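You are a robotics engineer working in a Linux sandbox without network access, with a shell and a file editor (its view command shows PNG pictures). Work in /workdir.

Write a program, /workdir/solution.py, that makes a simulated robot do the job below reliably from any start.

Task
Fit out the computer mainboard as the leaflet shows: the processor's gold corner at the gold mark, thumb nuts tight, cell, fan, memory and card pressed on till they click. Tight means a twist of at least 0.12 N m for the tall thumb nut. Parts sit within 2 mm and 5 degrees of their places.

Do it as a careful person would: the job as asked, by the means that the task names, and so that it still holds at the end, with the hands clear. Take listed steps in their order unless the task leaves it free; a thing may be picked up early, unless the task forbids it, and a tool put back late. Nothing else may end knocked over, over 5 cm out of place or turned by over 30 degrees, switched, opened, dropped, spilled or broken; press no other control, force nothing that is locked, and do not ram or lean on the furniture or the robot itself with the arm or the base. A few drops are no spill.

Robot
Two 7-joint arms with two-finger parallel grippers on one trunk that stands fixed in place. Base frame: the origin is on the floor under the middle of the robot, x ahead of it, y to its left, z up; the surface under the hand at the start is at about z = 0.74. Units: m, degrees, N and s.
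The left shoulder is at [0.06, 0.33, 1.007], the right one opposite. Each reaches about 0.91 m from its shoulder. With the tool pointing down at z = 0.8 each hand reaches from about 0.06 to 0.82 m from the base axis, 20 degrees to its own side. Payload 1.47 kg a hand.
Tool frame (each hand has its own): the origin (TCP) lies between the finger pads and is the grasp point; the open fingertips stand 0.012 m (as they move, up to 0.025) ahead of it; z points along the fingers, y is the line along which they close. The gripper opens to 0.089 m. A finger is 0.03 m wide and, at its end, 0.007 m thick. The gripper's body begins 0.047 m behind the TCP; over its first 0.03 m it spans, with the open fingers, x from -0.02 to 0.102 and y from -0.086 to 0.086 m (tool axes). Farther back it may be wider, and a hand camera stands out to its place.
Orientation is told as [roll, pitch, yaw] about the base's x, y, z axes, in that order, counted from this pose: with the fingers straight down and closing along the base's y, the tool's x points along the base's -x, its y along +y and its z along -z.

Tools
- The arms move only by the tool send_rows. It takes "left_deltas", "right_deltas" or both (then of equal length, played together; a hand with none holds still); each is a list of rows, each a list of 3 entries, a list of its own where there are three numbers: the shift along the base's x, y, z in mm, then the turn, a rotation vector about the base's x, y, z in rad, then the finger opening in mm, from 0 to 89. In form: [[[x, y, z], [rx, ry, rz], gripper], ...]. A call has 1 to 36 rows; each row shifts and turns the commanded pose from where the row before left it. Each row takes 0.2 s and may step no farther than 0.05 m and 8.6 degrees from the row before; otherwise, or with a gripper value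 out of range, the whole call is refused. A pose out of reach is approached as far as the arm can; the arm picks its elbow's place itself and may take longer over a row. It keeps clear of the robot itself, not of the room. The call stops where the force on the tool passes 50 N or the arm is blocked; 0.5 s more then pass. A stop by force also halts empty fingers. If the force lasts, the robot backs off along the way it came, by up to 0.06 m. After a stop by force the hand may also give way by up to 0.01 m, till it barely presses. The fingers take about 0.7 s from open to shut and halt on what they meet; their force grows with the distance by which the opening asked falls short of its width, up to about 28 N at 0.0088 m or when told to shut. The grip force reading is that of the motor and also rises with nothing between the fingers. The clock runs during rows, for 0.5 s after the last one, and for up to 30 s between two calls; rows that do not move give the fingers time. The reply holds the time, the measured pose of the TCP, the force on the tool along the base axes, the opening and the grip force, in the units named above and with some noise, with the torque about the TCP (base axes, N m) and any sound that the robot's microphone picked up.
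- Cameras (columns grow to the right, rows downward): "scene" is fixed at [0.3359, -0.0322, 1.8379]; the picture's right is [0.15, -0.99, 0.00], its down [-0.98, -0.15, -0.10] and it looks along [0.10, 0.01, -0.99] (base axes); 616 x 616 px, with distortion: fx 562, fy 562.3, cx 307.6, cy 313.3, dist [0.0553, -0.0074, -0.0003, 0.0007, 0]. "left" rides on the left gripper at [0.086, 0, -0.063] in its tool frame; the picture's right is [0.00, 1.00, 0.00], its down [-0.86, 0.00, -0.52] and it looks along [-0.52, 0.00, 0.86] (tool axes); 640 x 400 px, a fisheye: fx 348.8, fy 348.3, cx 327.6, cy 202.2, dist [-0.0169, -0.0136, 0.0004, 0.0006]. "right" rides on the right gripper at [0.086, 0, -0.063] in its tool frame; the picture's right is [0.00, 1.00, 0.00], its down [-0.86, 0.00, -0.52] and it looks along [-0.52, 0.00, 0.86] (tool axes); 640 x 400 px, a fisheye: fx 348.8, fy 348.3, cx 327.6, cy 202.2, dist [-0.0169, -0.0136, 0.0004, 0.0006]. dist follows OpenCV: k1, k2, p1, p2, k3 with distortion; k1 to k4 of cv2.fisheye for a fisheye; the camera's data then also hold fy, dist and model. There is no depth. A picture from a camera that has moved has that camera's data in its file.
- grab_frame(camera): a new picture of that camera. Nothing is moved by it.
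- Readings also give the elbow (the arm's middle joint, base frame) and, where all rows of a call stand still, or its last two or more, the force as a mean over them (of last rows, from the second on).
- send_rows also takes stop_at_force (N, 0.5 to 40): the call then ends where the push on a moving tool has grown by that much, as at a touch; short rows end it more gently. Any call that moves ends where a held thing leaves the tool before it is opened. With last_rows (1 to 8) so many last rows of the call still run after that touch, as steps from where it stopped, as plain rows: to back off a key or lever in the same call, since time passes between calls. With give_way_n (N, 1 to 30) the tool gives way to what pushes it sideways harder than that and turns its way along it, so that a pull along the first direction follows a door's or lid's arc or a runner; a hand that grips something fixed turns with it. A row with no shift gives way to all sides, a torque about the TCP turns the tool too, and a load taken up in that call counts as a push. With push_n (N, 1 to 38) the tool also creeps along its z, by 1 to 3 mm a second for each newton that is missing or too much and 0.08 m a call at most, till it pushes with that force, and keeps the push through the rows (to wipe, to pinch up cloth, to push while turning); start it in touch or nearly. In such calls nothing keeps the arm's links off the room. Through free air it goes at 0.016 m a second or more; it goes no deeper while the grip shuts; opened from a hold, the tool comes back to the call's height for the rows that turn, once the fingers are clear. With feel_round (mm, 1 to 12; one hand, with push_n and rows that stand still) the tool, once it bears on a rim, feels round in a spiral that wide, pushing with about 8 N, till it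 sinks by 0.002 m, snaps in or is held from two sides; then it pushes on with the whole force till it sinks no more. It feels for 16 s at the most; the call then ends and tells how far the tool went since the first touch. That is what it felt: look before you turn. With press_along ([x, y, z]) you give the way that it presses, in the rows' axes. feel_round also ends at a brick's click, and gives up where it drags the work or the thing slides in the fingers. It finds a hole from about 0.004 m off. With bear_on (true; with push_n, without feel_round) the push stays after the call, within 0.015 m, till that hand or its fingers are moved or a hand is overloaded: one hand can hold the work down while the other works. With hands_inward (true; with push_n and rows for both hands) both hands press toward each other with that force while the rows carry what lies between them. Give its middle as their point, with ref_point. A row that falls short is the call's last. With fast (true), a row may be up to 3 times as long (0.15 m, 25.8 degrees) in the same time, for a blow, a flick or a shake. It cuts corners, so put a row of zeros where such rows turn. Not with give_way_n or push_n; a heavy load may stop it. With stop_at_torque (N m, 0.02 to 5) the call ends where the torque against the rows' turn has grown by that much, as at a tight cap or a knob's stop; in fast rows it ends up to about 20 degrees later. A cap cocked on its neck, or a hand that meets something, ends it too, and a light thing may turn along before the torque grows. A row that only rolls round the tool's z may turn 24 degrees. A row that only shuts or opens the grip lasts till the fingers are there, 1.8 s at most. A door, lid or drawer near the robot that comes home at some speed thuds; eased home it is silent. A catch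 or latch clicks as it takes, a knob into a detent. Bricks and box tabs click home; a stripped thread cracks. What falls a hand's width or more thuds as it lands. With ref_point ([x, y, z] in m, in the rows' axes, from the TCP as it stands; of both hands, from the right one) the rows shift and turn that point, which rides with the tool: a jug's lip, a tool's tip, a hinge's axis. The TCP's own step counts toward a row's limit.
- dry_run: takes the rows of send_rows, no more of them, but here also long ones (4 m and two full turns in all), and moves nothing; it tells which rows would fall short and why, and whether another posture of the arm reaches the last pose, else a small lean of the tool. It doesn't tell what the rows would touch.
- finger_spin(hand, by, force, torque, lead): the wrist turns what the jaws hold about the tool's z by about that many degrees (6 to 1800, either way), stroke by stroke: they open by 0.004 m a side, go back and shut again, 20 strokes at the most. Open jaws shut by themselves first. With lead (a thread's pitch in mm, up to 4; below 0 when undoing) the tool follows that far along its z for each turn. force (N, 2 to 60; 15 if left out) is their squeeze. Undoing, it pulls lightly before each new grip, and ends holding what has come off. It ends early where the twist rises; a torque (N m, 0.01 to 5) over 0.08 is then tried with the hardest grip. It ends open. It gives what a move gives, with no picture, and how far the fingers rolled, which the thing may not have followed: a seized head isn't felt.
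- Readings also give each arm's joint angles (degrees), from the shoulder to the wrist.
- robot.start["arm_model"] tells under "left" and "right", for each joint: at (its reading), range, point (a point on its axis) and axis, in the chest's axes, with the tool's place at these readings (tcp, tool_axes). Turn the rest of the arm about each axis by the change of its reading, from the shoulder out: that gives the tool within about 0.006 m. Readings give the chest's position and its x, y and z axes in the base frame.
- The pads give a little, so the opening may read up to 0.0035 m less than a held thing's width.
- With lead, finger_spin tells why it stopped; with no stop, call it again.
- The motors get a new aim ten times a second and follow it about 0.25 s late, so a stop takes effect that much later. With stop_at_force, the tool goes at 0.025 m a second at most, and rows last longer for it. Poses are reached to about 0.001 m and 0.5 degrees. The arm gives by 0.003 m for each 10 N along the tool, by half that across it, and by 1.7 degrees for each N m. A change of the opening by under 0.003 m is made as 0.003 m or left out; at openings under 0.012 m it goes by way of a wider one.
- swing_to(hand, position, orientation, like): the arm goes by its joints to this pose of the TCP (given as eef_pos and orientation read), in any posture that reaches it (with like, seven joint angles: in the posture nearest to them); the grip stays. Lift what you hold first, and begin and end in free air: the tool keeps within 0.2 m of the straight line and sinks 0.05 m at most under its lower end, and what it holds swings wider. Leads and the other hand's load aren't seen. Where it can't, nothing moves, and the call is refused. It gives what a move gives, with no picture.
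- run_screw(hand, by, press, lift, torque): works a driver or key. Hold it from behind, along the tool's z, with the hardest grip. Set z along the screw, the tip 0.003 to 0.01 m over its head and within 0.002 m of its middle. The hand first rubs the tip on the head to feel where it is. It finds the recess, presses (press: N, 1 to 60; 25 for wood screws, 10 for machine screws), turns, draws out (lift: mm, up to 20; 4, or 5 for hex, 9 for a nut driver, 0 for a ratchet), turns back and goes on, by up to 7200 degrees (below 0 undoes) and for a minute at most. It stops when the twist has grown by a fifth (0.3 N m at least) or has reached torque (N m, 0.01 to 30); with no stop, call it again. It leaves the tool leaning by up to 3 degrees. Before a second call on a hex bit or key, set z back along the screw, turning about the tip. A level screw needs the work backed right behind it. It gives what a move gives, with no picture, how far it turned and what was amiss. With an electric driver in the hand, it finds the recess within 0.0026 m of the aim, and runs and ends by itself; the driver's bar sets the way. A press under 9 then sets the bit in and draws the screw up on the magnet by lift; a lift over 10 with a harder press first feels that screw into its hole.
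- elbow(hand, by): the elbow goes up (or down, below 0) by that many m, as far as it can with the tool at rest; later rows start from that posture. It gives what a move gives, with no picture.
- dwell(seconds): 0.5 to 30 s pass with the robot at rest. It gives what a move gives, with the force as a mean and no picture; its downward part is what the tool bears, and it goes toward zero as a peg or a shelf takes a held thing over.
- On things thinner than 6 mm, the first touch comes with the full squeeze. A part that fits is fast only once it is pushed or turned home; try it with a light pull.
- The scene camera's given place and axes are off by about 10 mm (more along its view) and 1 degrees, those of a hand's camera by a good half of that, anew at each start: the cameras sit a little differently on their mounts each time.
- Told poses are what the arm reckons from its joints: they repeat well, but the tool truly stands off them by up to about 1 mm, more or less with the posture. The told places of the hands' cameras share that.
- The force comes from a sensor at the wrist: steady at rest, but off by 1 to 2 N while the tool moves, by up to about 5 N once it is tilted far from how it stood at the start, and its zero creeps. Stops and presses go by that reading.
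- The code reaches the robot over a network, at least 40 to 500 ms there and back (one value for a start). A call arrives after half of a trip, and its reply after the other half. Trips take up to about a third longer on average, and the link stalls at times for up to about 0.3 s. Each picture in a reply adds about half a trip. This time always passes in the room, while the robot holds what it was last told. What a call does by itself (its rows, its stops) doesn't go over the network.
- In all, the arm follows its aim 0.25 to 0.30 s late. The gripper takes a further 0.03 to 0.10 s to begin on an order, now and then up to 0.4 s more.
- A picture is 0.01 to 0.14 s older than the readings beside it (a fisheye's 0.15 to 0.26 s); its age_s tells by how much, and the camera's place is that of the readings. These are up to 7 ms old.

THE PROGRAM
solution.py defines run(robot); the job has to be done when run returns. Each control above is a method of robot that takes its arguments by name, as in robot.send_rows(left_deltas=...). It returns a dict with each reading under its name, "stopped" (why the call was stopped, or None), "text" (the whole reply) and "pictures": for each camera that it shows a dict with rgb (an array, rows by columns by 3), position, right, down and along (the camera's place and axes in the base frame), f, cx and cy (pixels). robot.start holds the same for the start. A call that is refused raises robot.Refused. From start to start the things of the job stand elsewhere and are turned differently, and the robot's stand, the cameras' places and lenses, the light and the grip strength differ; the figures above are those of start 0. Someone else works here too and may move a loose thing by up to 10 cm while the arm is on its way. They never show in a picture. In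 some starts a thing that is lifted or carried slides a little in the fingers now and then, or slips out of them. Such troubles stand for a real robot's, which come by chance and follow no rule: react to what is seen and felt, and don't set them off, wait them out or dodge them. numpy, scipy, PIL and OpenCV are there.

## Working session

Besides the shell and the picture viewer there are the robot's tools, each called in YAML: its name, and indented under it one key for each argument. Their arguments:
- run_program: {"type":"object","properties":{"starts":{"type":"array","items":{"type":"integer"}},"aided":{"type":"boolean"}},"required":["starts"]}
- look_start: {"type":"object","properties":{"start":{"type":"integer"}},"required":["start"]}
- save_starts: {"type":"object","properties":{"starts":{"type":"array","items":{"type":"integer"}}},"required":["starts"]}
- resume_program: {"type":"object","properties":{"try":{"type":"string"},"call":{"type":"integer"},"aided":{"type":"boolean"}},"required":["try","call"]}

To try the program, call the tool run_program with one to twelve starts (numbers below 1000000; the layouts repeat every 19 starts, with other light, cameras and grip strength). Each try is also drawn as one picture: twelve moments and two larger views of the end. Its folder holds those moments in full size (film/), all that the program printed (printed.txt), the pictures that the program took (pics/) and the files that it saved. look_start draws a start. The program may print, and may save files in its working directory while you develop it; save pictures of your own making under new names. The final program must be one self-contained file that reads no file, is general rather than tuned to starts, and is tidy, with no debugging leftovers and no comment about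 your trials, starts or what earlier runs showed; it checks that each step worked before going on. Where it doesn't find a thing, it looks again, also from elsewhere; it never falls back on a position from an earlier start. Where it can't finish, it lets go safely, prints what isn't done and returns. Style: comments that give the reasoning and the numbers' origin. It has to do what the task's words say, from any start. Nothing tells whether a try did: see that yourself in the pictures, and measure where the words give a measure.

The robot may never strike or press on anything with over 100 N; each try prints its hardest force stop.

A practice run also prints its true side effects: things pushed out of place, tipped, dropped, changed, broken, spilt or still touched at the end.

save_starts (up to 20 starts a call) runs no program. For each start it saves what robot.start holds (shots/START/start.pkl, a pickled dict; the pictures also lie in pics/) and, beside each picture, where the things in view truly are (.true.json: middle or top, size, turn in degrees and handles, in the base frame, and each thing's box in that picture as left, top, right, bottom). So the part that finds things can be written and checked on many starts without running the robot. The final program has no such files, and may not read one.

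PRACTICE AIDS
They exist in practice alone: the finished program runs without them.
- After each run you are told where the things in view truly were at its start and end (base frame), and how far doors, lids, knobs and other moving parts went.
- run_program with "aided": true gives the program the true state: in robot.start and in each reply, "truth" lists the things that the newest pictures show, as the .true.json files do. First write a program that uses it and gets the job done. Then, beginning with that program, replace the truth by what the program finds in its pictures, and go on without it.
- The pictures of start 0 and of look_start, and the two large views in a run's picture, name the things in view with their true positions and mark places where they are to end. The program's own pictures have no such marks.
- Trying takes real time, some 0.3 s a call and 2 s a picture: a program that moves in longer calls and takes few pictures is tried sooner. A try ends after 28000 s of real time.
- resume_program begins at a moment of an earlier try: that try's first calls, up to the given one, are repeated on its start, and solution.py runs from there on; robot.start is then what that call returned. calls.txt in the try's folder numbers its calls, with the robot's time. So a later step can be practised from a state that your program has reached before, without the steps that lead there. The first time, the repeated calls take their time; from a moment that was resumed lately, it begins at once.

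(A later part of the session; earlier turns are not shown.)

View /workdir/runs/026_start195/film.png

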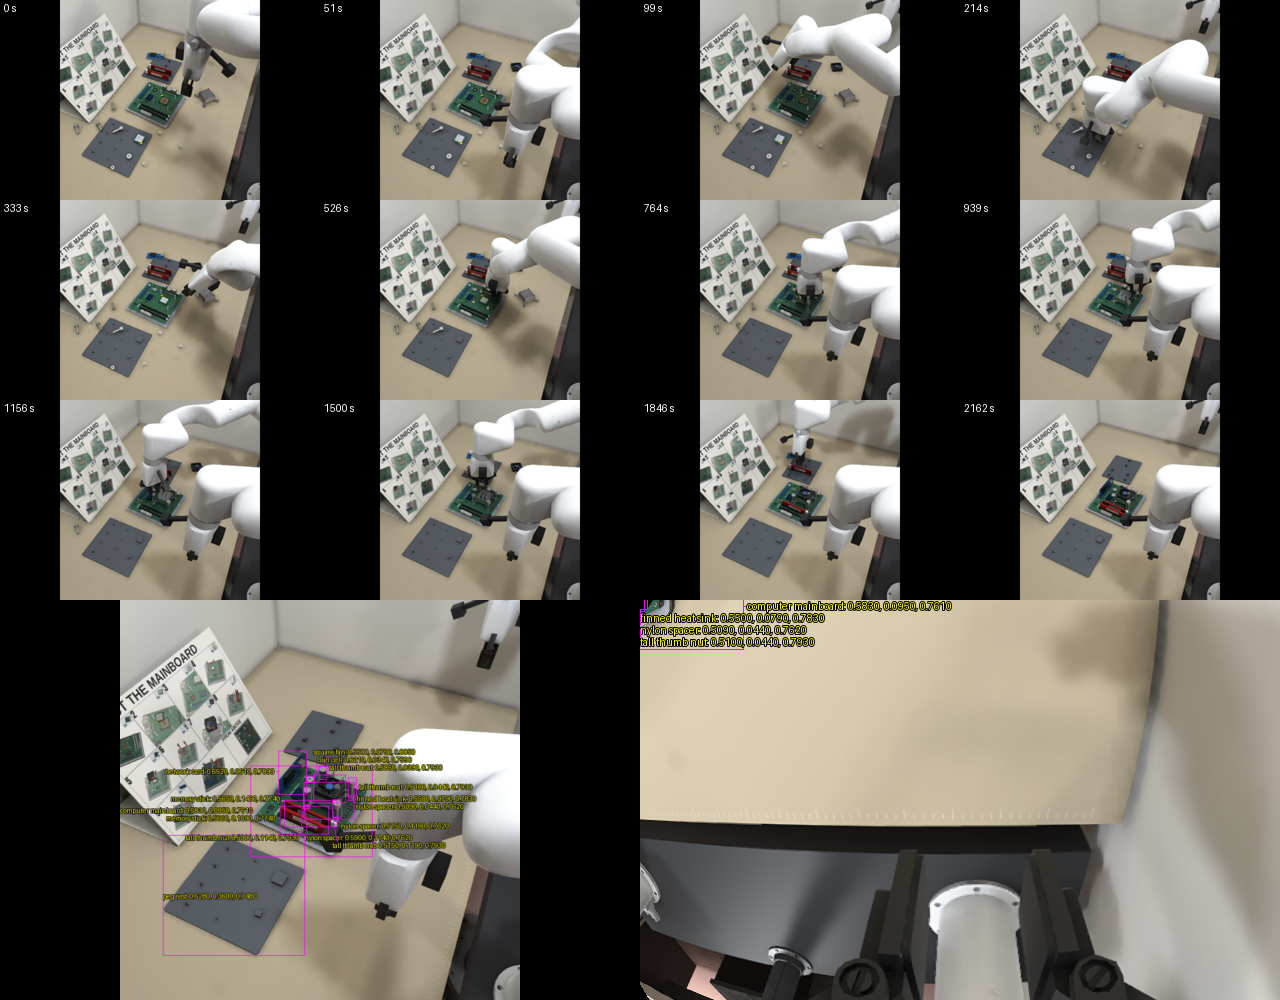

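```bash
cd /workdir; wc -l src/*.py; cat src/10_geometry.py src/20_vision.py
```

```text
   133 src/10_geometry.py
   320 src/20_vision.py
   137 src/30_models.py
   263 src/40_arm.py
    92 src/45_calibrate.py
   212 src/50_search.py
    89 src/60_grips.py
   235 src/70_plan.py
   633 src/80_job.py
  2114 total
import contextlib
import copy
import functools
import itertools
import re

import cv2
import numpy as np
from numpy.linalg import inv, norm
from scipy.optimize import least_squares
from scipy.spatial.transform import Rotation

# ---------------------------------------------------------------------------
# Poses: 4 x 4 matrices, in mm; angles in degrees
# ---------------------------------------------------------------------------

UP = np.array([0.0, 0.0, 1.0])


def shift(x=0.0, y=0.0, z=0.0):
    pose = np.eye(4)
    pose[:3, 3] = x, y, z
    return pose


def turn(x=0.0, y=0.0, z=0.0):
    """The turn with this rotation vector."""
    pose = np.eye(4)
    pose[:3, :3] = cv2.Rodrigues(np.radians([x, y, z], dtype=float))[0]
    return pose


def over(height):
    """The turn that puts a thing of this height on its head."""
    return shift(z=height) @ turn(x=180)


def step(six):
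    return shift(*six[:3]) @ turn(*six[3:6])


def apply(pose, points):
    return np.asarray(points, float) @ pose[:3, :3].T + pose[:3, 3]


def place_of(pose):
    return pose[:3, 3].copy()


def yaw_of(pose):
    return np.degrees(np.arctan2(pose[1, 0], pose[0, 0]))


def tilt_of(pose):
    """How far the pose's z stands from the vertical."""
    return np.degrees(np.arccos(np.clip(pose[2, 2], -1, 1)))


def turn_between(a, b):
    """The rotation vector (rad, base axes) that takes the axes of a to those of b."""
    return Rotation.from_matrix(b[:3, :3] @ a[:3, :3].T).as_rotvec()


def apart(a, b):
    """The distance and the angle between two poses."""
    return norm(a[:3, 3] - b[:3, 3]), np.degrees(norm(turn_between(a, b)))


def wrapped(angle, period=360):
    return (angle + period / 2) % period - period / 2


def unit(vectors):
    vectors = np.asarray(vectors, float)
    return vectors / np.maximum(norm(vectors, axis=-1, keepdims=True), 1e-9)


def box(x0, x1, y0, y1, z0, z1):
    return np.array([[x0, y0, z0], [x1, y1, z1]], float)


def opposite(corners):
    """A box turned half round the z axis."""
    return np.sort(corners * [-1, -1, 1], axis=0)


def disc(radius, z0, z1):
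    """Three boxes that make up a cylinder, to within 4 % of its radius."""
    return [box(-a, a, -b, b, z0, z1) for a, b in radius * np.array([(0.96, 0.4), (0.73, 0.73), (0.4, 0.96)])]


def hidden(points, eye, boxes):
    """Which points have one of the boxes between them and the eye (all in the boxes' frame)."""
    if not len(boxes):
        return np.zeros(len(points), bool)
    ray = eye - points
    ray[np.abs(ray) < 1e-6] = 1e-6
    cuts = (np.asarray(boxes)[:, :, None] - points) / ray
    enters, leaves = cuts.min(1).max(-1), cuts.max(1).min(-1)
    return ((enters < leaves) & (leaves > 0) & (enters < 1)).any(0)


def solids(pose, boxes):
    """Boxes at a pose (or at many) as rows of their middle, their three axes and their half sizes."""
    boxes, pose = np.asarray(boxes, float), np.asarray(pose)[..., None, :, :]
    axes = np.swapaxes(pose[..., :3, :3], -1, -2)
    middle = pose[..., :3, 3] + np.einsum('...k,...kj->...j', boxes.mean(1), axes)
    parts = middle, axes[..., 0, :], axes[..., 1, :], axes[..., 2, :], (boxes[:, 1] - boxes[:, 0]) / 2
    return np.stack(np.broadcast_arrays(*parts), -2)


def heights(rows):
    """The lowest and the highest point of each of these solids."""
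    half = np.sum(np.abs(rows[:, 1:4, 2]) * rows[:, 4], -1)
    return rows[:, 0, 2] - half, rows[:, 0, 2] + half


def gaps(a, b, far=40.0):
    """The room between each solid of a and each of b: the widest gap along any of their 15
    separating axes. It is negative where they overlap, and is not worked out beyond far."""
    shape, a = a.shape[:-2], a.reshape(-1, 5, 3)
    between = b[:, 0] - a[:, None, 0]
    outside = np.abs(np.einsum('abj,bkj->abk', between, b[:, 1:4])) - b[:, 4]
    near = np.nonzero(outside.max(-1) < far + norm(a[:, None, 4], axis=-1))
    a, b = a[near[0]], b[near[1]]
    crossed = np.cross(a[:, 1:4, None], b[:, None, 1:4]).reshape(-1, 9, 3)
    axes = np.concatenate([a[:, 1:4], b[:, 1:4], unit(crossed + 1e-6)], 1)
    widths = sum(np.abs(axes @ (s[:, 1:4] * s[:, 4, :, None]).transpose(0, 2, 1)).sum(-1) for s in (a, b))
    room = np.full(between.shape[:2], far)
    room[near] = np.minimum((np.abs(np.einsum('nkj,nj->nk', axes, between[near])) - widths).max(1, initial=-np.inf), far)
    return room.reshape(*shape, -1)


# ---------------------------------------------------------------------------
# Seeing: edge models, fitted to the pictures of the hand cameras
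# ---------------------------------------------------------------------------

# How the inside of an outline differs from what lies round it, as weights of red, green
# and blue. The hues sum to zero, so shade and shadow don't count. ANY takes every change.
LIGHT, DARK = unit([1, 1, 1]), unit([-1, -1, -1])
GREEN, GOLD = unit([-1, 1, 0]), unit([1, 0, -1])
BLUE, RED = unit([-1, 0, 1]), unit([2, -1, -1])
ANY = np.zeros(3)


def rect(x0, x1, y0, y1):
    return [(x0, y0), (x1, y0), (x1, y1), (x0, y1)]


def square(x, y, half):
    return rect(x - half, x + half, y - half, y + half)


def circle(x, y, radius, sides=24):
    angles = np.arange(sides) * 2 * np.pi / sides
    return np.c_[np.cos(angles), np.sin(angles)] * radius * 1.004 + (x, y)


class Shape:
    """A thing as short pieces of edge, and as boxes that hide edges and stand in the way."""

    def __init__(self, *boxes):
        self.boxes = list(boxes)
        # A piece: place, direction, outward direction, its two faces' normals, contrast.
        self.pieces = np.zeros((0, 6, 3))

    def edge(self, a, b, outward, face, other_face, contrast, spacing):
        a, b = np.asarray(a, float), np.asarray(b, float)
        count = max(1, round(norm(b - a) / spacing))
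        pieces = np.tile(np.array([a, unit(b - a), unit(outward), face, other_face, contrast]), (count, 1, 1))
        pieces[:, 0] += (np.arange(count)[:, None] + 0.5) / count * (b - a)
        self.pieces = np.concatenate([self.pieces, pieces])
        return self

    def patch(self, outline, z, contrast, spacing=2.0):
        """A flat mark that faces +z. Outlines run anticlockwise."""
        for a, b in zip(outline, np.roll(outline, -1, 0)):
            side = unit([b[1] - a[1], a[0] - b[0], 0])
            self.edge([*a, z], [*b, z], side, UP, np.zeros(3), contrast, spacing)
        return self

    def prism(self, outline, z0, z1, contrast, spacing=2.0):
        """A body of one colour; only its silhouette is looked for."""
        following = np.roll(outline, -1, 0)
        sides = [unit([b[1] - a[1], a[0] - b[0], 0]) for a, b in zip(outline, following)]
        for a, b, side, before in zip(outline, following, sides, np.roll(sides, 1, 0)):
            self.edge([*a, z1], [*b, z1], side + UP, UP, side, contrast, spacing)
            self.edge([*a, z0], [*b, z0], side - UP, -UP, side, contrast, spacing)
            if z1 - z0 > 2 * spacing:
                self.edge([*a, z0], [*a, z1], side + before, before, side, contrast, spacing)
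        return self

    def add(self, other, pose):
        """Takes in another shape, put at this pose."""
        pieces = other.pieces.copy()
        pieces[:, :5] = pieces[:, :5] @ pose[:3, :3].T
        pieces[:, 0] += pose[:3, 3]
        self.pieces = np.concatenate([self.pieces, pieces])
        for corners in other.boxes:
            corners = apply(pose, list(itertools.product(*corners.T)))
            self.boxes.append(np.array([corners.min(0), corners.max(0)]))
        return self

    def seen_from(self, eye):
        """The pieces that show as an outline: one of their faces is turned to the eye, one not."""
        to_eye = unit(eye - self.pieces[:, 0])
        facing = np.einsum('nkj,nj->nk', self.pieces[:, 3:5], to_eye) > 0
        pieces = self.pieces[facing[:, 0] != facing[:, 1]]
        # The boxes are shrunk a little so that they don't hide their own edges.
        shrunk = [b + np.minimum(0.7, (b[1] - b[0]) / 2.5) * [[1], [-1]] for b in self.boxes]
        return pieces[~hidden(pieces[:, 0], eye, shrunk)]


def tip_z(opening):
    """How far the fingertips stand ahead of the TCP. They swing on 55 mm links, which gives
    the stated 12 mm when open and 25 mm at the most."""
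    return np.sqrt(55.0 ** 2 - (opening / 2 - 8.9) ** 2) - 30.04


# Points all over a cube, for the lens bends a box's edges.
CUBE = np.array(list(itertools.product(np.linspace(-1, 1, 5), repeat=3)))


class View:
    """A picture of a hand camera, with the tool's pose and the opening at that moment."""

    def __init__(self, picture, tool, opening, camera):
        self.tool, self.opening, self.camera = tool, opening, camera
        self.raw, self.original = picture['rgb'], self
        self.changed = None  # a mask, if only what has changed since an earlier picture is of interest
        self.blank = np.zeros(self.raw.shape[:2], np.uint8)
        self.focus = np.array([picture['f'], picture.get('fy', picture['f'])])
        self.centre = np.array([picture['cx'], picture['cy']])
        self.dist = np.asarray(picture['dist'], float)[:4]
        self.size = np.array(self.raw.shape[1::-1])
        tip, half = tip_z(opening), opening / 2
        finger = [box(-17, 17, half - 1.5, half + 11, -30, tip + 1.5), box(-20, 20, half - 5, half + 30, -60, tip - 36)]
        self.fingers = finger + [opposite(b) for b in finger]

    @property
    def pose(self):
        return self.tool @ self.camera.mount

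    def without(self, things, margin=2.5):
        """The same view with these things blanked out, lest their edges be taken for another's."""
        view = copy.copy(self)
        view.blank = self.blank.copy()
        for solid in (solid for thing in things for solid in thing.solids):
            hull = self.pixels(apply(inv(self.pose), solid[0] + (CUBE * (solid[4] + margin)) @ solid[1:4]))
            cv2.fillConvexPoly(view.blank, cv2.convexHull(np.int32(hull)), 1)
        return view

    def since(self, earlier, z):
        """The same view, in which only what is new counts. The earlier one is from nearly the
        same place; the two are laid over each other for things at about this height."""
        grid = np.float32(np.indices(self.size)).T
        lens = np.c_[np.diag([*self.focus, 1])[:, :2], [*self.centre, 1]]
        rays = at_height(cv2.fisheye.undistortPoints(grid.reshape(-1, 1, 2), lens, self.dist).reshape(grid.shape), 1.0)
        points = rays * (z - self.pose[2, 3]) / (rays @ self.pose[2, :3])[..., None]
        before = earlier.pixels(apply(inv(earlier.pose) @ self.pose, points))
        # The arm may sway by a pixel, and fine fins flicker from picture to picture.
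        now, then = self.sample(grid, 1.6), np.array([earlier.sample(before + slip, 1.6) for slip in circle(0, 0, 1.3, 6)])
        grain = np.minimum(*(cv2.blur(norm(view.sample(at) - view.sample(at, 1.6), axis=-1), (7, 7))
                             for view, at in ((self, grid), (earlier, before))))
        change = norm(now - np.clip(now, then.min(0), then.max(0)), axis=-1) > 0.14 * (now.mean(-1) + 20) + 2 * grain
        view = copy.copy(self)
        view.changed = cv2.dilate(np.float32(cv2.blur(np.float32(change), (7, 7)) > 0.55), np.ones((7, 7)))
        return view

    def is_new(self, pixels):
        """1 where these pixels show something that counts, else 0."""
        return 1.0 if self.changed is None else cv2.remap(self.changed, np.float32(pixels), None, cv2.INTER_NEAREST)

    def pixels(self, points):
        """Points in the camera's frame to pixels (the fisheye model of OpenCV)."""
        off_axis = np.hypot(points[..., 0], points[..., 1])
        angle = np.minimum(np.arctan2(off_axis, points[..., 2]), 1.4)
        bent = angle * np.polyval([*self.dist[::-1], 1], angle ** 2)
        return points[..., :2] * (bent / np.maximum(off_axis, 1e-9))[..., None] * self.focus + self.centre

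    def shows(self, points, margin=4, fingers=True):
        """Which points (camera frame) lie in the picture, not blanked out nor behind a finger."""
        pixels = self.pixels(points)
        # The lens leaves the picture's corners black, from a radius of about 1.03 f on.
        inside = ((pixels > margin) & (pixels < self.size - 1 - margin)).all(-1)
        inside &= norm((pixels - self.centre) / self.focus, axis=-1) < 1.0
        inside &= self.blank[tuple(np.int32(np.clip(pixels, 0, self.size - 1)).T[::-1])] == 0
        if fingers:
            mount = self.camera.mount
            inside &= ~hidden(apply(mount, points), place_of(mount), self.fingers)
        return inside

    def sample(self, pixels, blur=0.7):
        picture = smoothed(self.original, blur, tuple(self.camera.balance))
        return cv2.remap(picture, pixels.astype(np.float32), None, cv2.INTER_LINEAR, None, cv2.BORDER_REPLICATE)

    def colours(self, points):
        """The colours at those of the points (base frame) that the picture shows."""
        points = apply(inv(self.pose), points)
        points = points[self.shows(points)]
        return self.sample(self.pixels(points)[None])[0] if len(points) else np.zeros((0, 3))

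    def plan(self, grid):
        """The picture laid onto a grid of points (base frame), and where it shows them."""
        points = apply(inv(self.pose), grid)
        return self.sample(self.pixels(points)), self.shows(points.reshape(-1, 3)).reshape(grid.shape[:2])

    def outline(self, shape, relative):
        """The visible pieces of a shape at this pose in the camera's frame: the pieces, their
        pixels, and their outward normals in the picture."""
        return self.trace(shape.seen_from(place_of(inv(relative))), relative)

    def trace(self, pieces, relative):
        pieces = pieces[self.shows(apply(relative, pieces[:, 0]))]
        here, ahead, outside = (self.pixels(apply(relative, pieces[:, 0] + 0.2 * d))
                                for d in (0, pieces[:, 1], pieces[:, 2]))
        normal = unit(ahead - here)[:, ::-1] * [1, -1]
        normal *= np.sign(np.sum(normal * (outside - here), 1))[:, None]
        return pieces, here, normal

    def edges_near(self, pieces, pixels, normal, reach):
        """For each piece the offset (px, along its normal) and the strength of the best edge."""
        offsets = np.arange(-reach - 2, reach + 3)
        line = pixels[:, None] + offsets[:, None] * normal[:, None]
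        across = normal[:, None, ::-1] * [1, -1]
        profile = sum(self.sample(line + k * across) for k in (-1, 0, 1)) / 3
        strength = contrast_of(profile[:, :-2], profile[:, 2:], pieces[:, None, 5], relative=False)
        brightness = profile.mean((1, 2))[:, None] + 40
        before, middle, after = strength[:, :-2], strength[:, 1:-1], strength[:, 2:]
        peak = ((middle >= before) & (middle > after)) * self.is_new(line[:, 2:-2])
        # Among clear edges the nearest wins; a faint one must be much nearer.
        merit = peak * np.clip(middle / brightness, 0, 0.3) ** 0.5 * np.exp(-0.5 * (offsets[2:-2] / (0.7 * reach)) ** 2)
        # Bright metal has highlights just inside its outline, so of its edges the outermost wins.
        farther_out = np.maximum.accumulate((middle * peak)[:, ::-1], 1)[:, ::-1]
        farther_out = np.c_[farther_out[:, 1:], np.zeros(len(pieces))] * ~pieces[:, 5].any(-1)[:, None]
        merit /= 1 + np.clip(farther_out / brightness / CLEAR_EDGE, 0, 1.5) ** 2 / 2
        best = np.arange(len(pieces)), merit.argmax(1)
        curve = np.minimum(before[best] - 2 * middle[best] + after[best], -1e-6)
        fine = np.clip(0.5 * (before[best] - after[best]) / curve, -0.5, 0.5)
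        return offsets[2:-2][best[1]] + fine, (middle * peak / brightness)[best]


@functools.lru_cache(maxsize=8)
def smoothed(view, blur, balance):
    return cv2.GaussianBlur(view.raw * np.float32(balance), (0, 0), blur)


def contrast_of(inside, outside, weights, relative=True):
    change = inside - outside
    contrast = np.where(weights.any(-1), np.einsum('...j,...j', change, weights),
                        0.8 * np.sqrt(np.einsum('...j,...j', change, change)))
    return contrast / (np.einsum('...j->...', inside + outside) / 6 + 40) if relative else contrast


CLEAR_EDGE = 0.06  # relative contrast over 2 px; grain and the mats' shading stay under half of it


def adjust(sightings, spread, reaches=(8, 5, 3, 2)):
    """Finds the unknowns that lay model edges best on picture edges.

    A sighting is (view, shape, relative), where relative(unknowns) is the shape's pose in the
    camera's frame. The unknowns start at zero and are expected within their spread.
    Returns them, and for each sighting the count of visible pieces and of those that match.
    """
    spread = np.asarray(spread, float)
    x = np.zeros(len(spread))
    free = np.flatnonzero(spread)
    for reach in reaches:
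        found = []
        for view, shape, relative in sightings:
            pieces, pixels, normal = view.outline(shape, relative(x))
            if len(pieces):
                offset, strength = view.edges_near(pieces, pixels, normal, reach)
                found.append((view, relative, pieces[:, 0], pixels + offset[:, None] * normal, normal, strength))
        if not found:
            return x, np.zeros((len(sightings), 2))

        def misses(x):
            return np.concatenate([np.sum((view.pixels(apply(relative(x), points)) - edge) * normal, 1)
                                   for view, relative, points, edge, normal, _ in found])

        strength = np.concatenate([f[5] for f in found])
        trust = np.clip(strength / CLEAR_EDGE - 0.5, 0, 1)
        miss = misses(x)
        slopes = np.stack([(misses(x + 0.01 * np.eye(len(x))[i]) - miss) / 0.01 for i in free], 1)
        # Neighbouring pieces err together, so each counts as if good to about 2 px.
        prior, change = 4 / spread[free] ** 2, np.zeros(len(free))
        for scale in np.geomspace(reach, 0.2 * reach + 0.1, 6):
            weight = trust / (1 + ((miss + slopes @ change) / scale) ** 2) ** 1.5
            change = np.linalg.solve(slopes.T @ (slopes * weight[:, None]) + np.diag(prior),
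                                     -slopes.T @ (weight * miss) - prior * x[free])
        x[free] += change
    return x, np.array([matches(view, shape, relative(x)) for view, shape, relative in sightings])


def matches(view, shape, relative):
    """The count of the shape's visible pieces, and of those with a clear edge within a pixel."""
    pieces, pixels, normal = view.outline(shape, relative)
    if not len(pieces):
        return 0, 0
    offset, strength = view.edges_near(pieces, pixels, normal, 2)
    return len(pieces), np.sum(np.clip(strength / CLEAR_EDGE - 0.5, 0, 1) * np.clip(2 - 1.4 * np.abs(offset), 0, 1))


def share(counts):
    """The share of matching pieces; a handful of them proves nothing."""
    visible, matching = np.sum(counts, 0)
    return matching / max(visible, 25)


def refine(shape, views, pose, spread, reaches=(8, 5, 3, 2)):
    """The best pose near this one, and its share of matching edges. The spread (three shifts,
    three turns) counts along the base's axes, round the pose's origin."""
    origin = shift(*place_of(pose))
    axes = inv(origin) @ pose
    sightings = [(view, shape, lambda x, before=inv(view.pose) @ origin: before @ step(x) @ axes) for view in views]
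    x, counts = adjust(sightings, spread, reaches)
    return origin @ step(x) @ axes, share(counts)


def sweep(shape, view, pose, offsets, slack):
    """How well the shape's outline fits (1 at best) at this pose moved by each of the level
    offsets. An edge may be off by about the slack (mm)."""
    to_camera = inv(view.pose)
    whole = shape.seen_from(apply(inv(pose), place_of(view.pose)))
    whole = whole[np.linspace(0, len(whole) - 1, min(len(whole), 80)).astype(int)]
    pieces, pixels, normal = view.trace(whole, to_camera @ pose)
    if len(pieces) < 8:
        return np.zeros(len(offsets))
    # Over a few centimetres the pixels follow the offsets in proportion.
    points = apply(to_camera @ pose, pieces[:, 0])
    slopes = np.array([view.pixels(points + to_camera[:3, k]) - pixels for k in (0, 1)])
    moved = pixels + np.tensordot(offsets, slopes, 1)
    reach = max(1.3, slack * np.median(norm(slopes, axis=-1)))
    blur = max(0.7, round(reach) / 2)
    core, inside, outside, beyond = (view.sample(moved + k * reach * normal, blur) for k in (-2, -1, 1, 2.5))
    fit = contrast_of(inside, outside, pieces[:, 5]) / (2 * CLEAR_EDGE)
    # Bright metal mirrors the ground along its flanks, so its core counts too. And as an edge of
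    # any colour is found all over clutter, it needs plain ground beyond it.
    plain = ~pieces[:, 5].any(-1)
    core, clutter = (contrast_of(c[:, plain], outside[:, plain], ANY) / (2 * CLEAR_EDGE) for c in (core, beyond))
    fit[:, plain] = np.clip(np.maximum(core, fit[:, plain]) - clutter + 0.2, 0, 1)
    return (np.clip(fit, -0.5, 1) * view.is_new(moved)).sum(1) / max(len(pieces), 0.7 * len(whole))


def lattice(x0, x1, y0, y1, pitch):
    return np.stack(np.meshgrid(np.arange(x0, x1 + 1e-6, pitch), np.arange(y0, y1 + 1e-6, pitch), indexing='ij'), -1)


def at_height(places, z):
    return np.concatenate([places, np.broadcast_to(z, places.shape[:-1])[..., None]], -1)
```

```bash
cd /workdir; cat src/30_models.py src/40_arm.py
```

```text
# ---------------------------------------------------------------------------
# The things, as measured in calibrated close-ups
# ---------------------------------------------------------------------------

TABLE_Z = 740.0
TRAY = 16.4  # from the table to the board's green top, whose middle is the board's origin
SOCKET = np.array([-18.0, 32.0])
STUDS = [SOCKET + (x, y) for y in (37.5, -37.5) for x in (37.5, -37.5)]
STUD_TOP = 26.0
HOLDER = np.array([-58.0, -42.0])
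MEMORY_SLOTS = (54.0, 73.0)
CARD_SLOT = -78.0


def board_shape():
    shape = Shape(box(-106, 106, -106, 106, -TRAY, 0), box(-95, -78, -12, 85, 0, 27), box(83, 94, -31, 23, 0, 12),
                  box(-20, 14, -52, -28, 0, 8), box(-72, -64, 6, 59, 0, 7), box(-47, 9, 79, 87, 0, 5),
                  box(-71, 25, -82, -74, 0, 7), box(33, 47, -79, -57, 0, 6.5), box(-38, 2, 12, 52, 0, 2.9),
                  *(box(x - 2, x + 2, -49, -35, 0, 2.4) for x in (-68, -48)),
                  *(box(-66, -50, y - 3, y + 3, 0, 2.4) for y in (-51, -33)),
                  *(box(x - 3.6, x + 3.6, -50, 95, 0, 6.2) for x in MEMORY_SLOTS),
                  *(box(x - 2.5, x + 2.5, y - 2.5, y + 2.5, 0, STUD_TOP) for x, y in STUDS))
    shape.prism(square(0, 0, 94.8), -1.6, 0, GREEN, 6)
    shape.patch([(-49.2, 0.8), (-37.5, 0.8), (-49.2, 12.5)], 0, GOLD, 1.5)
    shape.patch(square(*SOCKET, 17.7), 3.1, GOLD, 2.5).patch(square(*SOCKET, 5.5), 3.1, -GOLD)
    shape.prism(circle(*HOLDER, 12.1), 0, 2.9, -GREEN).patch(rect(-63.2, -52.8, -44.2, -39.8), 1, LIGHT, 1.5)
    for x, y in [(-68, 10 + 9 * k) for k in range(6)] + [(36, -60), (44, -68), (36, -76)]:
        shape.patch(circle(x, y, 3.15, 12), 6.5, LIGHT)
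    for chip in square(62, -77, 7), rect(74, 81, -80, -72), rect(22, 32, -44, -36), square(-79.5, -55.5, 4.5):
        shape.prism(chip, 0, 0.8, -GREEN)
    shape.patch(rect(83.3, 93.6, -30.5, 22.5), 11.8, LIGHT, 3)
    for x in MEMORY_SLOTS:
        shape.patch(rect(x - 3.75, x + 3.75, 90.7, 95.1), 9.6, LIGHT, 1.5)
    shape.patch(rect(-70.7, -66.4, -81.8, -74.2), 9.6, LIGHT, 1.5)
    shape.prism(rect(-66.4, 24.9, -81.7, -74.3), 0, 6.7, BLUE, 4).prism(rect(-20.2, 14.1, -51.7, -28.3), 0, 8, BLUE, 3)
    return shape


BOARD = board_shape()


# Each part has its origin in the middle of its foot, and the board's axes when it is fitted.


def processor_shape():
    shape = Shape(box(-18.75, 18.75, -18.75, 18.75, 0, 1.3), box(-15, 15, -15, 15, 0, 4.4))
    shape.prism(square(0, 0, 18.75), 0, 1.3, GREEN).patch(square(0, 0, 15.1), 4.4, LIGHT)
    shape.add(Shape().patch(square(0, 0, 18.75), 0, ANY), over(0))
    shape.patch([(-14, -14), (-6, -14), (-14, -6)], 4.4, GOLD, 1)
    return shape.patch([(-18.8, -18.8), (-9, -18.8), (-18.8, -9)], 1.3, GOLD, 1.5)


def cell_shape():
    face = Shape().patch(circle(0, 0, 10.1), 3.2, ANY)
    return Shape(*disc(10, 0, 3.2)).add(face, np.eye(4)).add(face, over(3.2))


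def spacer_shape():
    end = Shape().patch(circle(0, 0, 6.05, 16), 12, ANY).patch(circle(0, 0, 2.7, 16), 12, DARK)
    return Shape(*disc(6, 0, 12)).add(end, np.eye(4)).add(end, over(12)).prism(circle(0, 0, 6, 16), 0, 12, ANY, 3)


def sink_shape():
    shape = Shape(box(-28, 28, -28, 28, 0, 33.6)).prism(rect(-27.6, 27.6, -28, 28), 6.3, 33.6, ANY, 4)
    for x in (-13.75, 0, 13.75):  # three of the 21 fins, to tell which way they run
        shape.patch(rect(x - 0.7, x + 0.7, -14, 14), 33.6, LIGHT, 4)
    corner = Shape(box(31, 44, 31, 44, 4.6, 6.3), box(26, 35, 26, 35, 4.6, 6.3), box(20.3, 23.7, 20.3, 23.7, 33, 39))
    corner.patch(circle(37.5, 37.5, 2.95, 12), 6.3, ANY).patch(circle(37.5, 37.5, 7, 16), 6.3, ANY)
    corner.prism(circle(22, 22, 1.7, 8), 33.6, 37.5, RED, 1.2)
    for quarter in range(4):
        shape.add(corner, turn(z=90 * quarter))
    return shape


def fan_shape():
    outline = [p[:2] for k in range(4) for p in apply(turn(z=90 * k), [(27.9, 24, 0), (26.7, 26.7, 0), (24, 27.9, 0)])]
    shape = Shape(box(-28, 28, -28, 28, 0, 15)).prism(outline, 0, 15, DARK, 3).patch(circle(0, 0, 8.1), 14.1, BLUE)
    for x, y in square(0, 0, 22):
        hole = Shape().patch(circle(x, y, 2.3, 8), 15, DARK)
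        shape.add(hole, np.eye(4)).add(hole, over(15))
    return shape


def nut_shape():
    shape = Shape(*disc(4.9, 0, 33), *disc(8.85, 33, 45))
    shape.add(Shape().patch(circle(0, 0, 2.4, 8), 0, DARK), over(0))
    return shape.prism(circle(0, 0, 4.9, 16), 0, 33, ANY).prism(circle(0, 0, 8.85), 33, 45, ANY)


def stick_shape():
    shape = Shape(box(-3.4, 3.4, -63.5, 63.5, 7.7, 33.5), box(-0.7, 0.7, -66.5, 66.5, 0, 12))
    shape.prism(rect(-3.4, 3.4, -63.5, 51.6), 7.7, 33.3, RED, 4).prism(rect(-3.5, 3.5, 51.6, 63.6), 7.7, 33.5, LIGHT, 1.5)
    face = Shape().patch(rect(-30.7, 30.7, 13.4, 28.1), 3.4, -RED, 3).patch(rect(-65, 65, 0.5, 3.6), 0.7, GOLD, 5)
    return shape.add(face, turn(z=90) @ turn(x=90)).add(face, turn(z=-90) @ turn(x=90))


def card_shape():
    """Drawn as it lies on its back, with the gold edge on y = 0, and then stood up."""
    bodies = box(-9.6, 26.2, -48.2, -20.3, 0, 8.5), box(-55.7, -37.9, -39.2, -22.1, 0, 13.1), box(-57.3, -55.8, -62, -10, -1.3, 15.4)
    flat = Shape(box(-56, 42.1, -52.4, -10, -0.8, 0.8), box(-42.1, 42.1, -10, 0, -0.8, 0.8), *bodies)
    flat.prism([(-56, -52.4), (42.1, -52.4), (42.1, 0), (-42.1, 0), (-42.1, -10), (-56, -10)], -0.8, 0.8, BLUE, 3)
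    flat.prism(rect(-9.6, 26.2, -48.2, -20.3), 0.8, 8.5, -BLUE, 3).prism(rect(-29.7, -18.1, -26, -16.4), 0.8, 2.4, -BLUE)
    flat.patch(rect(-55.7, -37.9, -39.2, -22.1), 13.1, LIGHT).patch(rect(-57.3, -55.8, -62, -10), 15.4, LIGHT, 3)
    flat.add(Shape().patch(rect(-57.3, -55.8, 10, 62), 1.3, LIGHT, 3), turn(x=180))
    flat.prism(rect(-27.4, 40.8, -4, -1.1), -0.9, 0.9, GOLD, 3)
    return Shape().add(flat, turn(x=-90))


MAT = unit(DARK - GOLD)  # darker and greyer than the table


def peg_mat_shape():
    shape = Shape(box(-100, 100, -105, 105, 0, 4), box(43, 67, -80, -56, 4, 11), box(-36, -24, -74, -62, 4, 11))
    shape.prism(rect(-100, 100, -105, 105), 0, 4, MAT, 8)
    for x, (y, top) in itertools.product((-72, -24, 24, 72), ((0, 12), (68, 17))):
        shape.add(Shape(box(-2, 2, -2, 2, 4, top)).prism(circle(0, 0, 2, 8), 4, top, DARK, 1.5), shift(x, y))
    return shape


def clip_mat_shape():
    """It looks the same from both ends, so its clips are put at both."""
    clips = [box(x - 5, x + 5, -15, 15, 4, 12) for x in (-74, -31, 31, 74)]
    return Shape(box(-95, 95, -80, 80, 0, 4), *clips).prism(rect(-95, 95, -80, 80), 0, 4, MAT, 8)


# The leaflet is an A3 sheet that leans back by 30 degrees. Its origin is the middle of its
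# foot, its x runs up the sheet, and the box takes in the stand behind it.
LEAFLET_LEAN = turn(y=-60)


def leaflet_shape():
    shape = Shape(box(0, 300, -211, 211, -130, 0))
    for a, b, outward in [((0, 210), (0, -210), (-1, 0)), ((0, 210), (150, 210), (0, 1)), ((0, -210), (150, -210), (0, -1))]:
        shape.edge([*a, 0], [*b, 0], [*outward, 0], UP, np.zeros(3), unit(LIGHT - GOLD), 10)
    return shape




# ---------------------------------------------------------------------------
# The arms
# ---------------------------------------------------------------------------

FINGERS_DOWN = np.diag([-1.0, 1.0, -1.0, 1.0])
# The stated place of a hand camera; its axes are the picture's right, down and along.
STATED_MOUNT = shift(86.3, 0, -63) @ turn(y=-31.15) @ turn(z=90)
WIDE_OPEN = 88.0
HOVER = 45.0  # from this high over a grip, the camera sees the part past the fingertips
RIGHTMOST_ELBOW = -390.0  # the wall on the right stands as near as 0.49 m, and the elbow is thick


def hand(yaw, lean=0.0):
    """Tool axes with the fingers down and the camera towards this bearing. A lean turns the
    tool about the line along which it closes, and raises the camera's side."""
    return turn(z=yaw + 180) @ FINGERS_DOWN @ turn(y=lean)


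# Out of the other arm's way, and higher than anything on the table.
PARKING = {'left': shift(330, 380, 980) @ hand(0), 'right': shift(330, -320, 980) @ hand(0)}


class Chain:
    """An arm's kinematics, for many postures at once."""

    def __init__(self, start, name):
        model = start['arm_model'][name]
        chest = shift(*np.multiply(start['chest position'], 1000))
        chest[:3, :3] = np.transpose(start['chest axes'])
        self.zero, self.range = np.array(model['at']), np.array(model['range'])
        self.points = apply(chest, np.multiply(model['point'], 1000))
        self.axes = unit(model['axis'] @ chest[:3, :3].T)
        tool = shift(*np.multiply(model['tcp'], 1000))
        tool[:3, :3] = Rotation.from_matrix(np.transpose(model['tool_axes'])).as_matrix()
        self.tool = chest @ tool
        self.shoulder = self.points[1]

    def forward(self, joints):
        """The tool's poses, and the joints' points and axes."""
        turns = np.radians(joints - self.zero)[..., None] * self.axes
        turns = Rotation.from_rotvec(turns.reshape(-1, 3)).as_matrix().reshape(-1, 7, 3, 3)
        links = np.tile(np.eye(4), (len(joints), 7, 1, 1))
        links[..., :3, :3] = turns
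        links[..., :3, 3] = self.points - np.einsum('njab,jb->nja', turns, self.points)
        for j in range(1, 7):
            links[:, j] = links[:, j - 1] @ links[:, j]
        points = np.einsum('njab,jb->nja', links[..., :3, :3], self.points) + links[..., :3, 3]
        return links[:, 6] @ self.tool, points, np.einsum('njab,jb->nja', links[..., :3, :3], self.axes)

    def solve(self, poses):
        """Joint angles for these poses, with the elbow straight above the line from shoulder to
        wrist, where it is clear of the room. NaN where a pose is out of reach."""
        poses = np.asarray(poses).reshape(-1, 4, 4)
        out = poses[:, :3, 3] - 250 * poses[:, :3, 2] - self.shoulder
        joints = np.tile([0.0, 20, 0, 90, 0, 70, 0], (len(poses), 1))
        joints[:, 0] = np.degrees(np.arctan2(out[:, 1], out[:, 0])) * self.axes[0, 2]
        moving = [0, 1, 3, 4, 5]
        for _ in range(25):
            # The last joint only rolls the tool, so first the TCP and the tool's z are met.
            tools, points, axes = self.forward(joints)
            miss = np.c_[poses[:, :3, 3] - tools[:, :3, 3], 300 * (poses[:, :3, 2] - tools[:, :3, 2])]
            if np.abs(miss).max() < 0.05:
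                break
            slopes = np.concatenate([np.cross(axes, tools[:, None, :3, 3] - points),
                                     300 * np.cross(axes, tools[:, None, :3, 2])], -1)[:, moving]
            change = np.linalg.solve(slopes @ slopes.transpose(0, 2, 1) + 100 * np.eye(5), slopes @ miss[..., None])[..., 0]
            joints[:, moving] += np.degrees(change / np.maximum(1, np.abs(change).max(1, keepdims=True) / 0.4))
        x, wanted = tools[:, :3, 0], poses[:, :3, 0]
        joints[:, 6] = np.degrees(np.arctan2(np.sum(np.cross(x, wanted) * axes[:, 6], 1), np.sum(x * wanted, 1)))
        inside = ((joints > self.range[:, 0] + 4) & (joints < self.range[:, 1] - 4)).all(1)
        inside &= points[:, 3, 1] > RIGHTMOST_ELBOW
        joints[~inside | (norm(miss, axis=1) > 0.5)] = np.nan
        return joints


class Camera:
    def __init__(self):
        self.mount = STATED_MOUNT
        self.balance = np.ones(3, np.float32)


class Setback(Exception):
    """A step has gone wrong, but may be tried anew."""


class Slipped(Setback):
    def __init__(self, thing):
        super().__init__(f'the {thing.kind.name} has slipped out of the fingers')
        self.thing = thing


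class Arm:
    """One arm with its hand camera, its latest readings and what it holds."""

    def __init__(self, robot, name):
        self.robot, self.name, self.partner = robot, name, None
        self.chain, self.camera = Chain(robot.start, name), Camera()
        self.parking = PARKING[name]
        self.too_high = 0.0  # by so much its heights read too high
        self.load = self.grip = None  # the held thing, in the tool's frame, and how it is held
        self.clicks = 0
        self.take_readings(robot.start)
        self.aim = self.pose  # the commanded pose, from which the rows count
        self.jaws = min(self.opening, WIDE_OPEN)  # the commanded opening

    def take_readings(self, reply):
        def reading(key):
            return np.array(reply[f'{self.name}_{key}'], float)

        self.pose = shift(*1000 * reading('eef_pos') - self.too_high * UP)
        self.pose[:3, :3] = Rotation.from_euler('xyz', reading('orientation'), degrees=True).as_matrix()
        self.pose = self.pose @ FINGERS_DOWN
        self.opening, self.joints, self.force = 1000 * reading('opening'), reading('joint angles'), reading('ft_force')

    def read(self, reply, pushed=False):
        """Takes in the reply to a move of this arm, and tells why it was stopped, if it was."""
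        for arm in self, self.partner:
            arm.take_readings(reply)
        self.clicks += bool(re.search('heard:.*(snap|click)', reply['text']))
        # A stop or a push moves the commanded pose, too.
        if reply['stopped'] or pushed:
            self.aim = self.pose
        for arm in self, self.partner:
            # The pads give by 3.5 mm at the most, and empty jaws shut farther.
            if arm.load and (arm.opening < arm.grip.width - 4.5 or arm is self and 'left the tool' in str(reply['stopped'])):
                thing, arm.load = arm.held, None
                raise Slipped(thing)
        return reply['stopped']

    def count_heights_from(self, too_high):
        self.too_high += too_high
        self.pose, self.aim = shift(z=-too_high) @ self.pose, shift(z=-too_high) @ self.aim

    @property
    def held(self):
        return Thing(self.load.kind, self.pose @ self.load.pose)

    @property
    def solids(self):
        return solids(self.pose, gripper(self.opening))

    def solids_at(self, tools):
        """The hand and its load at these poses."""
        if not self.load:
            return solids(tools, gripper(max(self.jaws, self.opening), min(self.jaws, self.opening)))
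        return np.concatenate([solids(tools, gripper(self.opening)),
                               solids(tools @ self.load.pose, self.load.kind.shape.boxes)], -3)

    def look(self):
        picture = self.robot.grab_frame(camera=self.name)['pictures'][self.name]
        # The camera's axes are told to more digits than the tool's angles.
        axes = np.transpose([picture[key] for key in ('right', 'down', 'along')])
        tool = self.pose.copy()
        tool[:3, :3] = Rotation.from_matrix(axes).as_matrix() @ STATED_MOUNT[:3, :3].T
        return View(picture, tool, self.opening, self.camera)

    def reaches(self, poses):
        return np.isfinite(self.chain.solve(poses)[:, 0])

    def raised(self, pose, z):
        """This pose at least so high, and drawn in or out as far as the arm's reach then demands."""
        inward = unit((self.chain.shoulder - place_of(pose)) * [1, 1, 0])
        poses = [shift(*(by * inward + max(0, z - pose[2, 3]) * UP)) @ pose for by in (0, 10, 25, 50, 90, -30, -70, -120)]
        return poses[self.reaches(poses).argmax()]

    def rows(self, start, end, pace=40.0):
        """The rows of a straight move, with this many mm in each."""
        travel, rotation = place_of(end) - place_of(start), turn_between(start, end)
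        count = int(np.ceil(max(norm(travel) / pace, np.degrees(norm(rotation)) / 8, 1e-3)))
        return [[(travel / count).tolist(), (rotation / count).tolist(), self.jaws]] * count

    def still(self, count=1):
        return [[[0, 0, 0], [0, 0, 0], self.jaws]] * count

    def send(self, rows, **options):
        """Plays the rows, and tells whether one of the stops in the options has ended them."""
        for first in range(0, len(rows), 36):
            for travel, rotation, _ in rows[first:first + 36]:
                self.aim = shift(*place_of(self.aim) + travel) @ turn(*np.degrees(rotation)) @ shift(*-place_of(self.aim)) @ self.aim
            reply = self.robot.send_rows(**{f'{self.name}_deltas': rows[first:first + 36]}, **options)
            if self.read(reply, 'push_n' in options):
                if not options:
                    raise Setback(f'the {self.name} arm was {reply["stopped"]}')
                return True
        return False

    def move(self, *way, pace=40.0, **options):
        """Goes through these poses."""
        rows = [row for a, b in zip((self.aim, *way), way) for row in self.rows(a, b, pace)]
        return self.send(rows + self.still(2), **options)

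    def steer(self, pose, pace=40.0, **options):
        """Goes on to this pose from the measured one. Friction leaves the arm about 0.6 mm behind
        its aim, so this is more exact than move, as long as the arm keeps its direction."""
        return self.send(self.rows(self.pose, pose, pace) + self.still(2), **options)

    def orbit(self, centre, angle, rise, count, **options):
        """Turns about the vertical through the centre, in so many rows."""
        about = shift(*place_of(centre))
        way = [about @ shift(z=rise * part) @ turn(z=angle * part) @ inv(about) @ self.aim for part in np.linspace(0, 1, count + 1)]
        rows = [[(place_of(b) - place_of(a)).tolist(), [0, 0, np.radians(angle / count)], self.jaws] for a, b in zip(way, way[1:])]
        return self.send(rows + self.still(), **options)

    def swing(self, joints):
        """Goes by its joints to this posture, and tells whether the robot found a way there."""
        pose = self.chain.forward(joints[None])[0][0]
        angles = Rotation.from_matrix((pose @ FINGERS_DOWN)[:3, :3]).as_euler('xyz', degrees=True)
        try:
            reply = self.robot.swing_to(hand=self.name, position=((place_of(pose) + self.too_high * UP) / 1000).tolist(),
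                                        orientation=angles.tolist(), like=joints.tolist())
        except self.robot.Refused:
            return False
        self.aim = pose
        if self.read(reply):
            raise Setback(f'the {self.name} arm was {reply["stopped"]}')
        return True

    def set_jaws(self, opening):
        self.jaws = float(np.clip(opening, 0, WIDE_OPEN))
        self.send(self.still(3))

    def take_hold(self, thing, grip):
        """Shuts the jaws on the thing, and tells whether they found its width."""
        self.set_jaws(grip.shut)
        if not -3.5 < self.opening - grip.width < 2:
            return False
        # The jaws centre the thing and square it up; a shift and a turn in their own plane remain.
        miss = inv(self.pose) @ thing.pose @ grip.pose
        miss = shift(miss[0, 3], 0, miss[2, 3]) @ turn(y=np.degrees(np.arctan2(miss[0, 2], miss[2, 2])))
        self.load, self.grip = Thing(thing.kind, miss @ inv(grip.pose)), grip
        return True

    def release(self, opening):
        self.load = None
        self.set_jaws(opening)

    def leave(self, opening):
        """Lets go of a part that has been set down, and rises clear of it."""
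        self.release(opening)
        # Fingertips that stand on the processor's rim would catch its edges and draw it up.
        if self.grip.play < 6:
            self.move(shift(z=3) @ self.pose, pace=1.5)
            self.set_jaws(self.grip.width + 16)
        self.move(shift(z=10) @ self.pose, pace=3)
        self.move(shift(z=HOVER - 10) @ self.aim)

    def press(self, limit):
        """Pushes down till something clicks, or with this force, and tells whether it did."""
        clicks, unloaded = self.clicks, self.force
        outward = unit((place_of(self.pose) - self.chain.shoulder) * [1, 1, 0])
        for _ in range(25):
            force = self.force - unloaded
            if self.clicks > clicks or force[2] > limit:
                break
            # The joints give so that a push downward also pushes outward, which would jam the
            # part. So the aim gives way to the side force, and a fifth of each step goes inward.
            down = 3.0 if force[2] > 3 else 1.5
            travel = 0.2 * force * [1, 1, 0] - down * (UP + 0.2 * outward * (force[2] > 2))
            self.send([[(travel / 2).tolist(), [0, 0, 0], self.jaws]] * 2 + self.still())
        self.move(self.pose, pace=4)
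        return self.clicks > clicks
```

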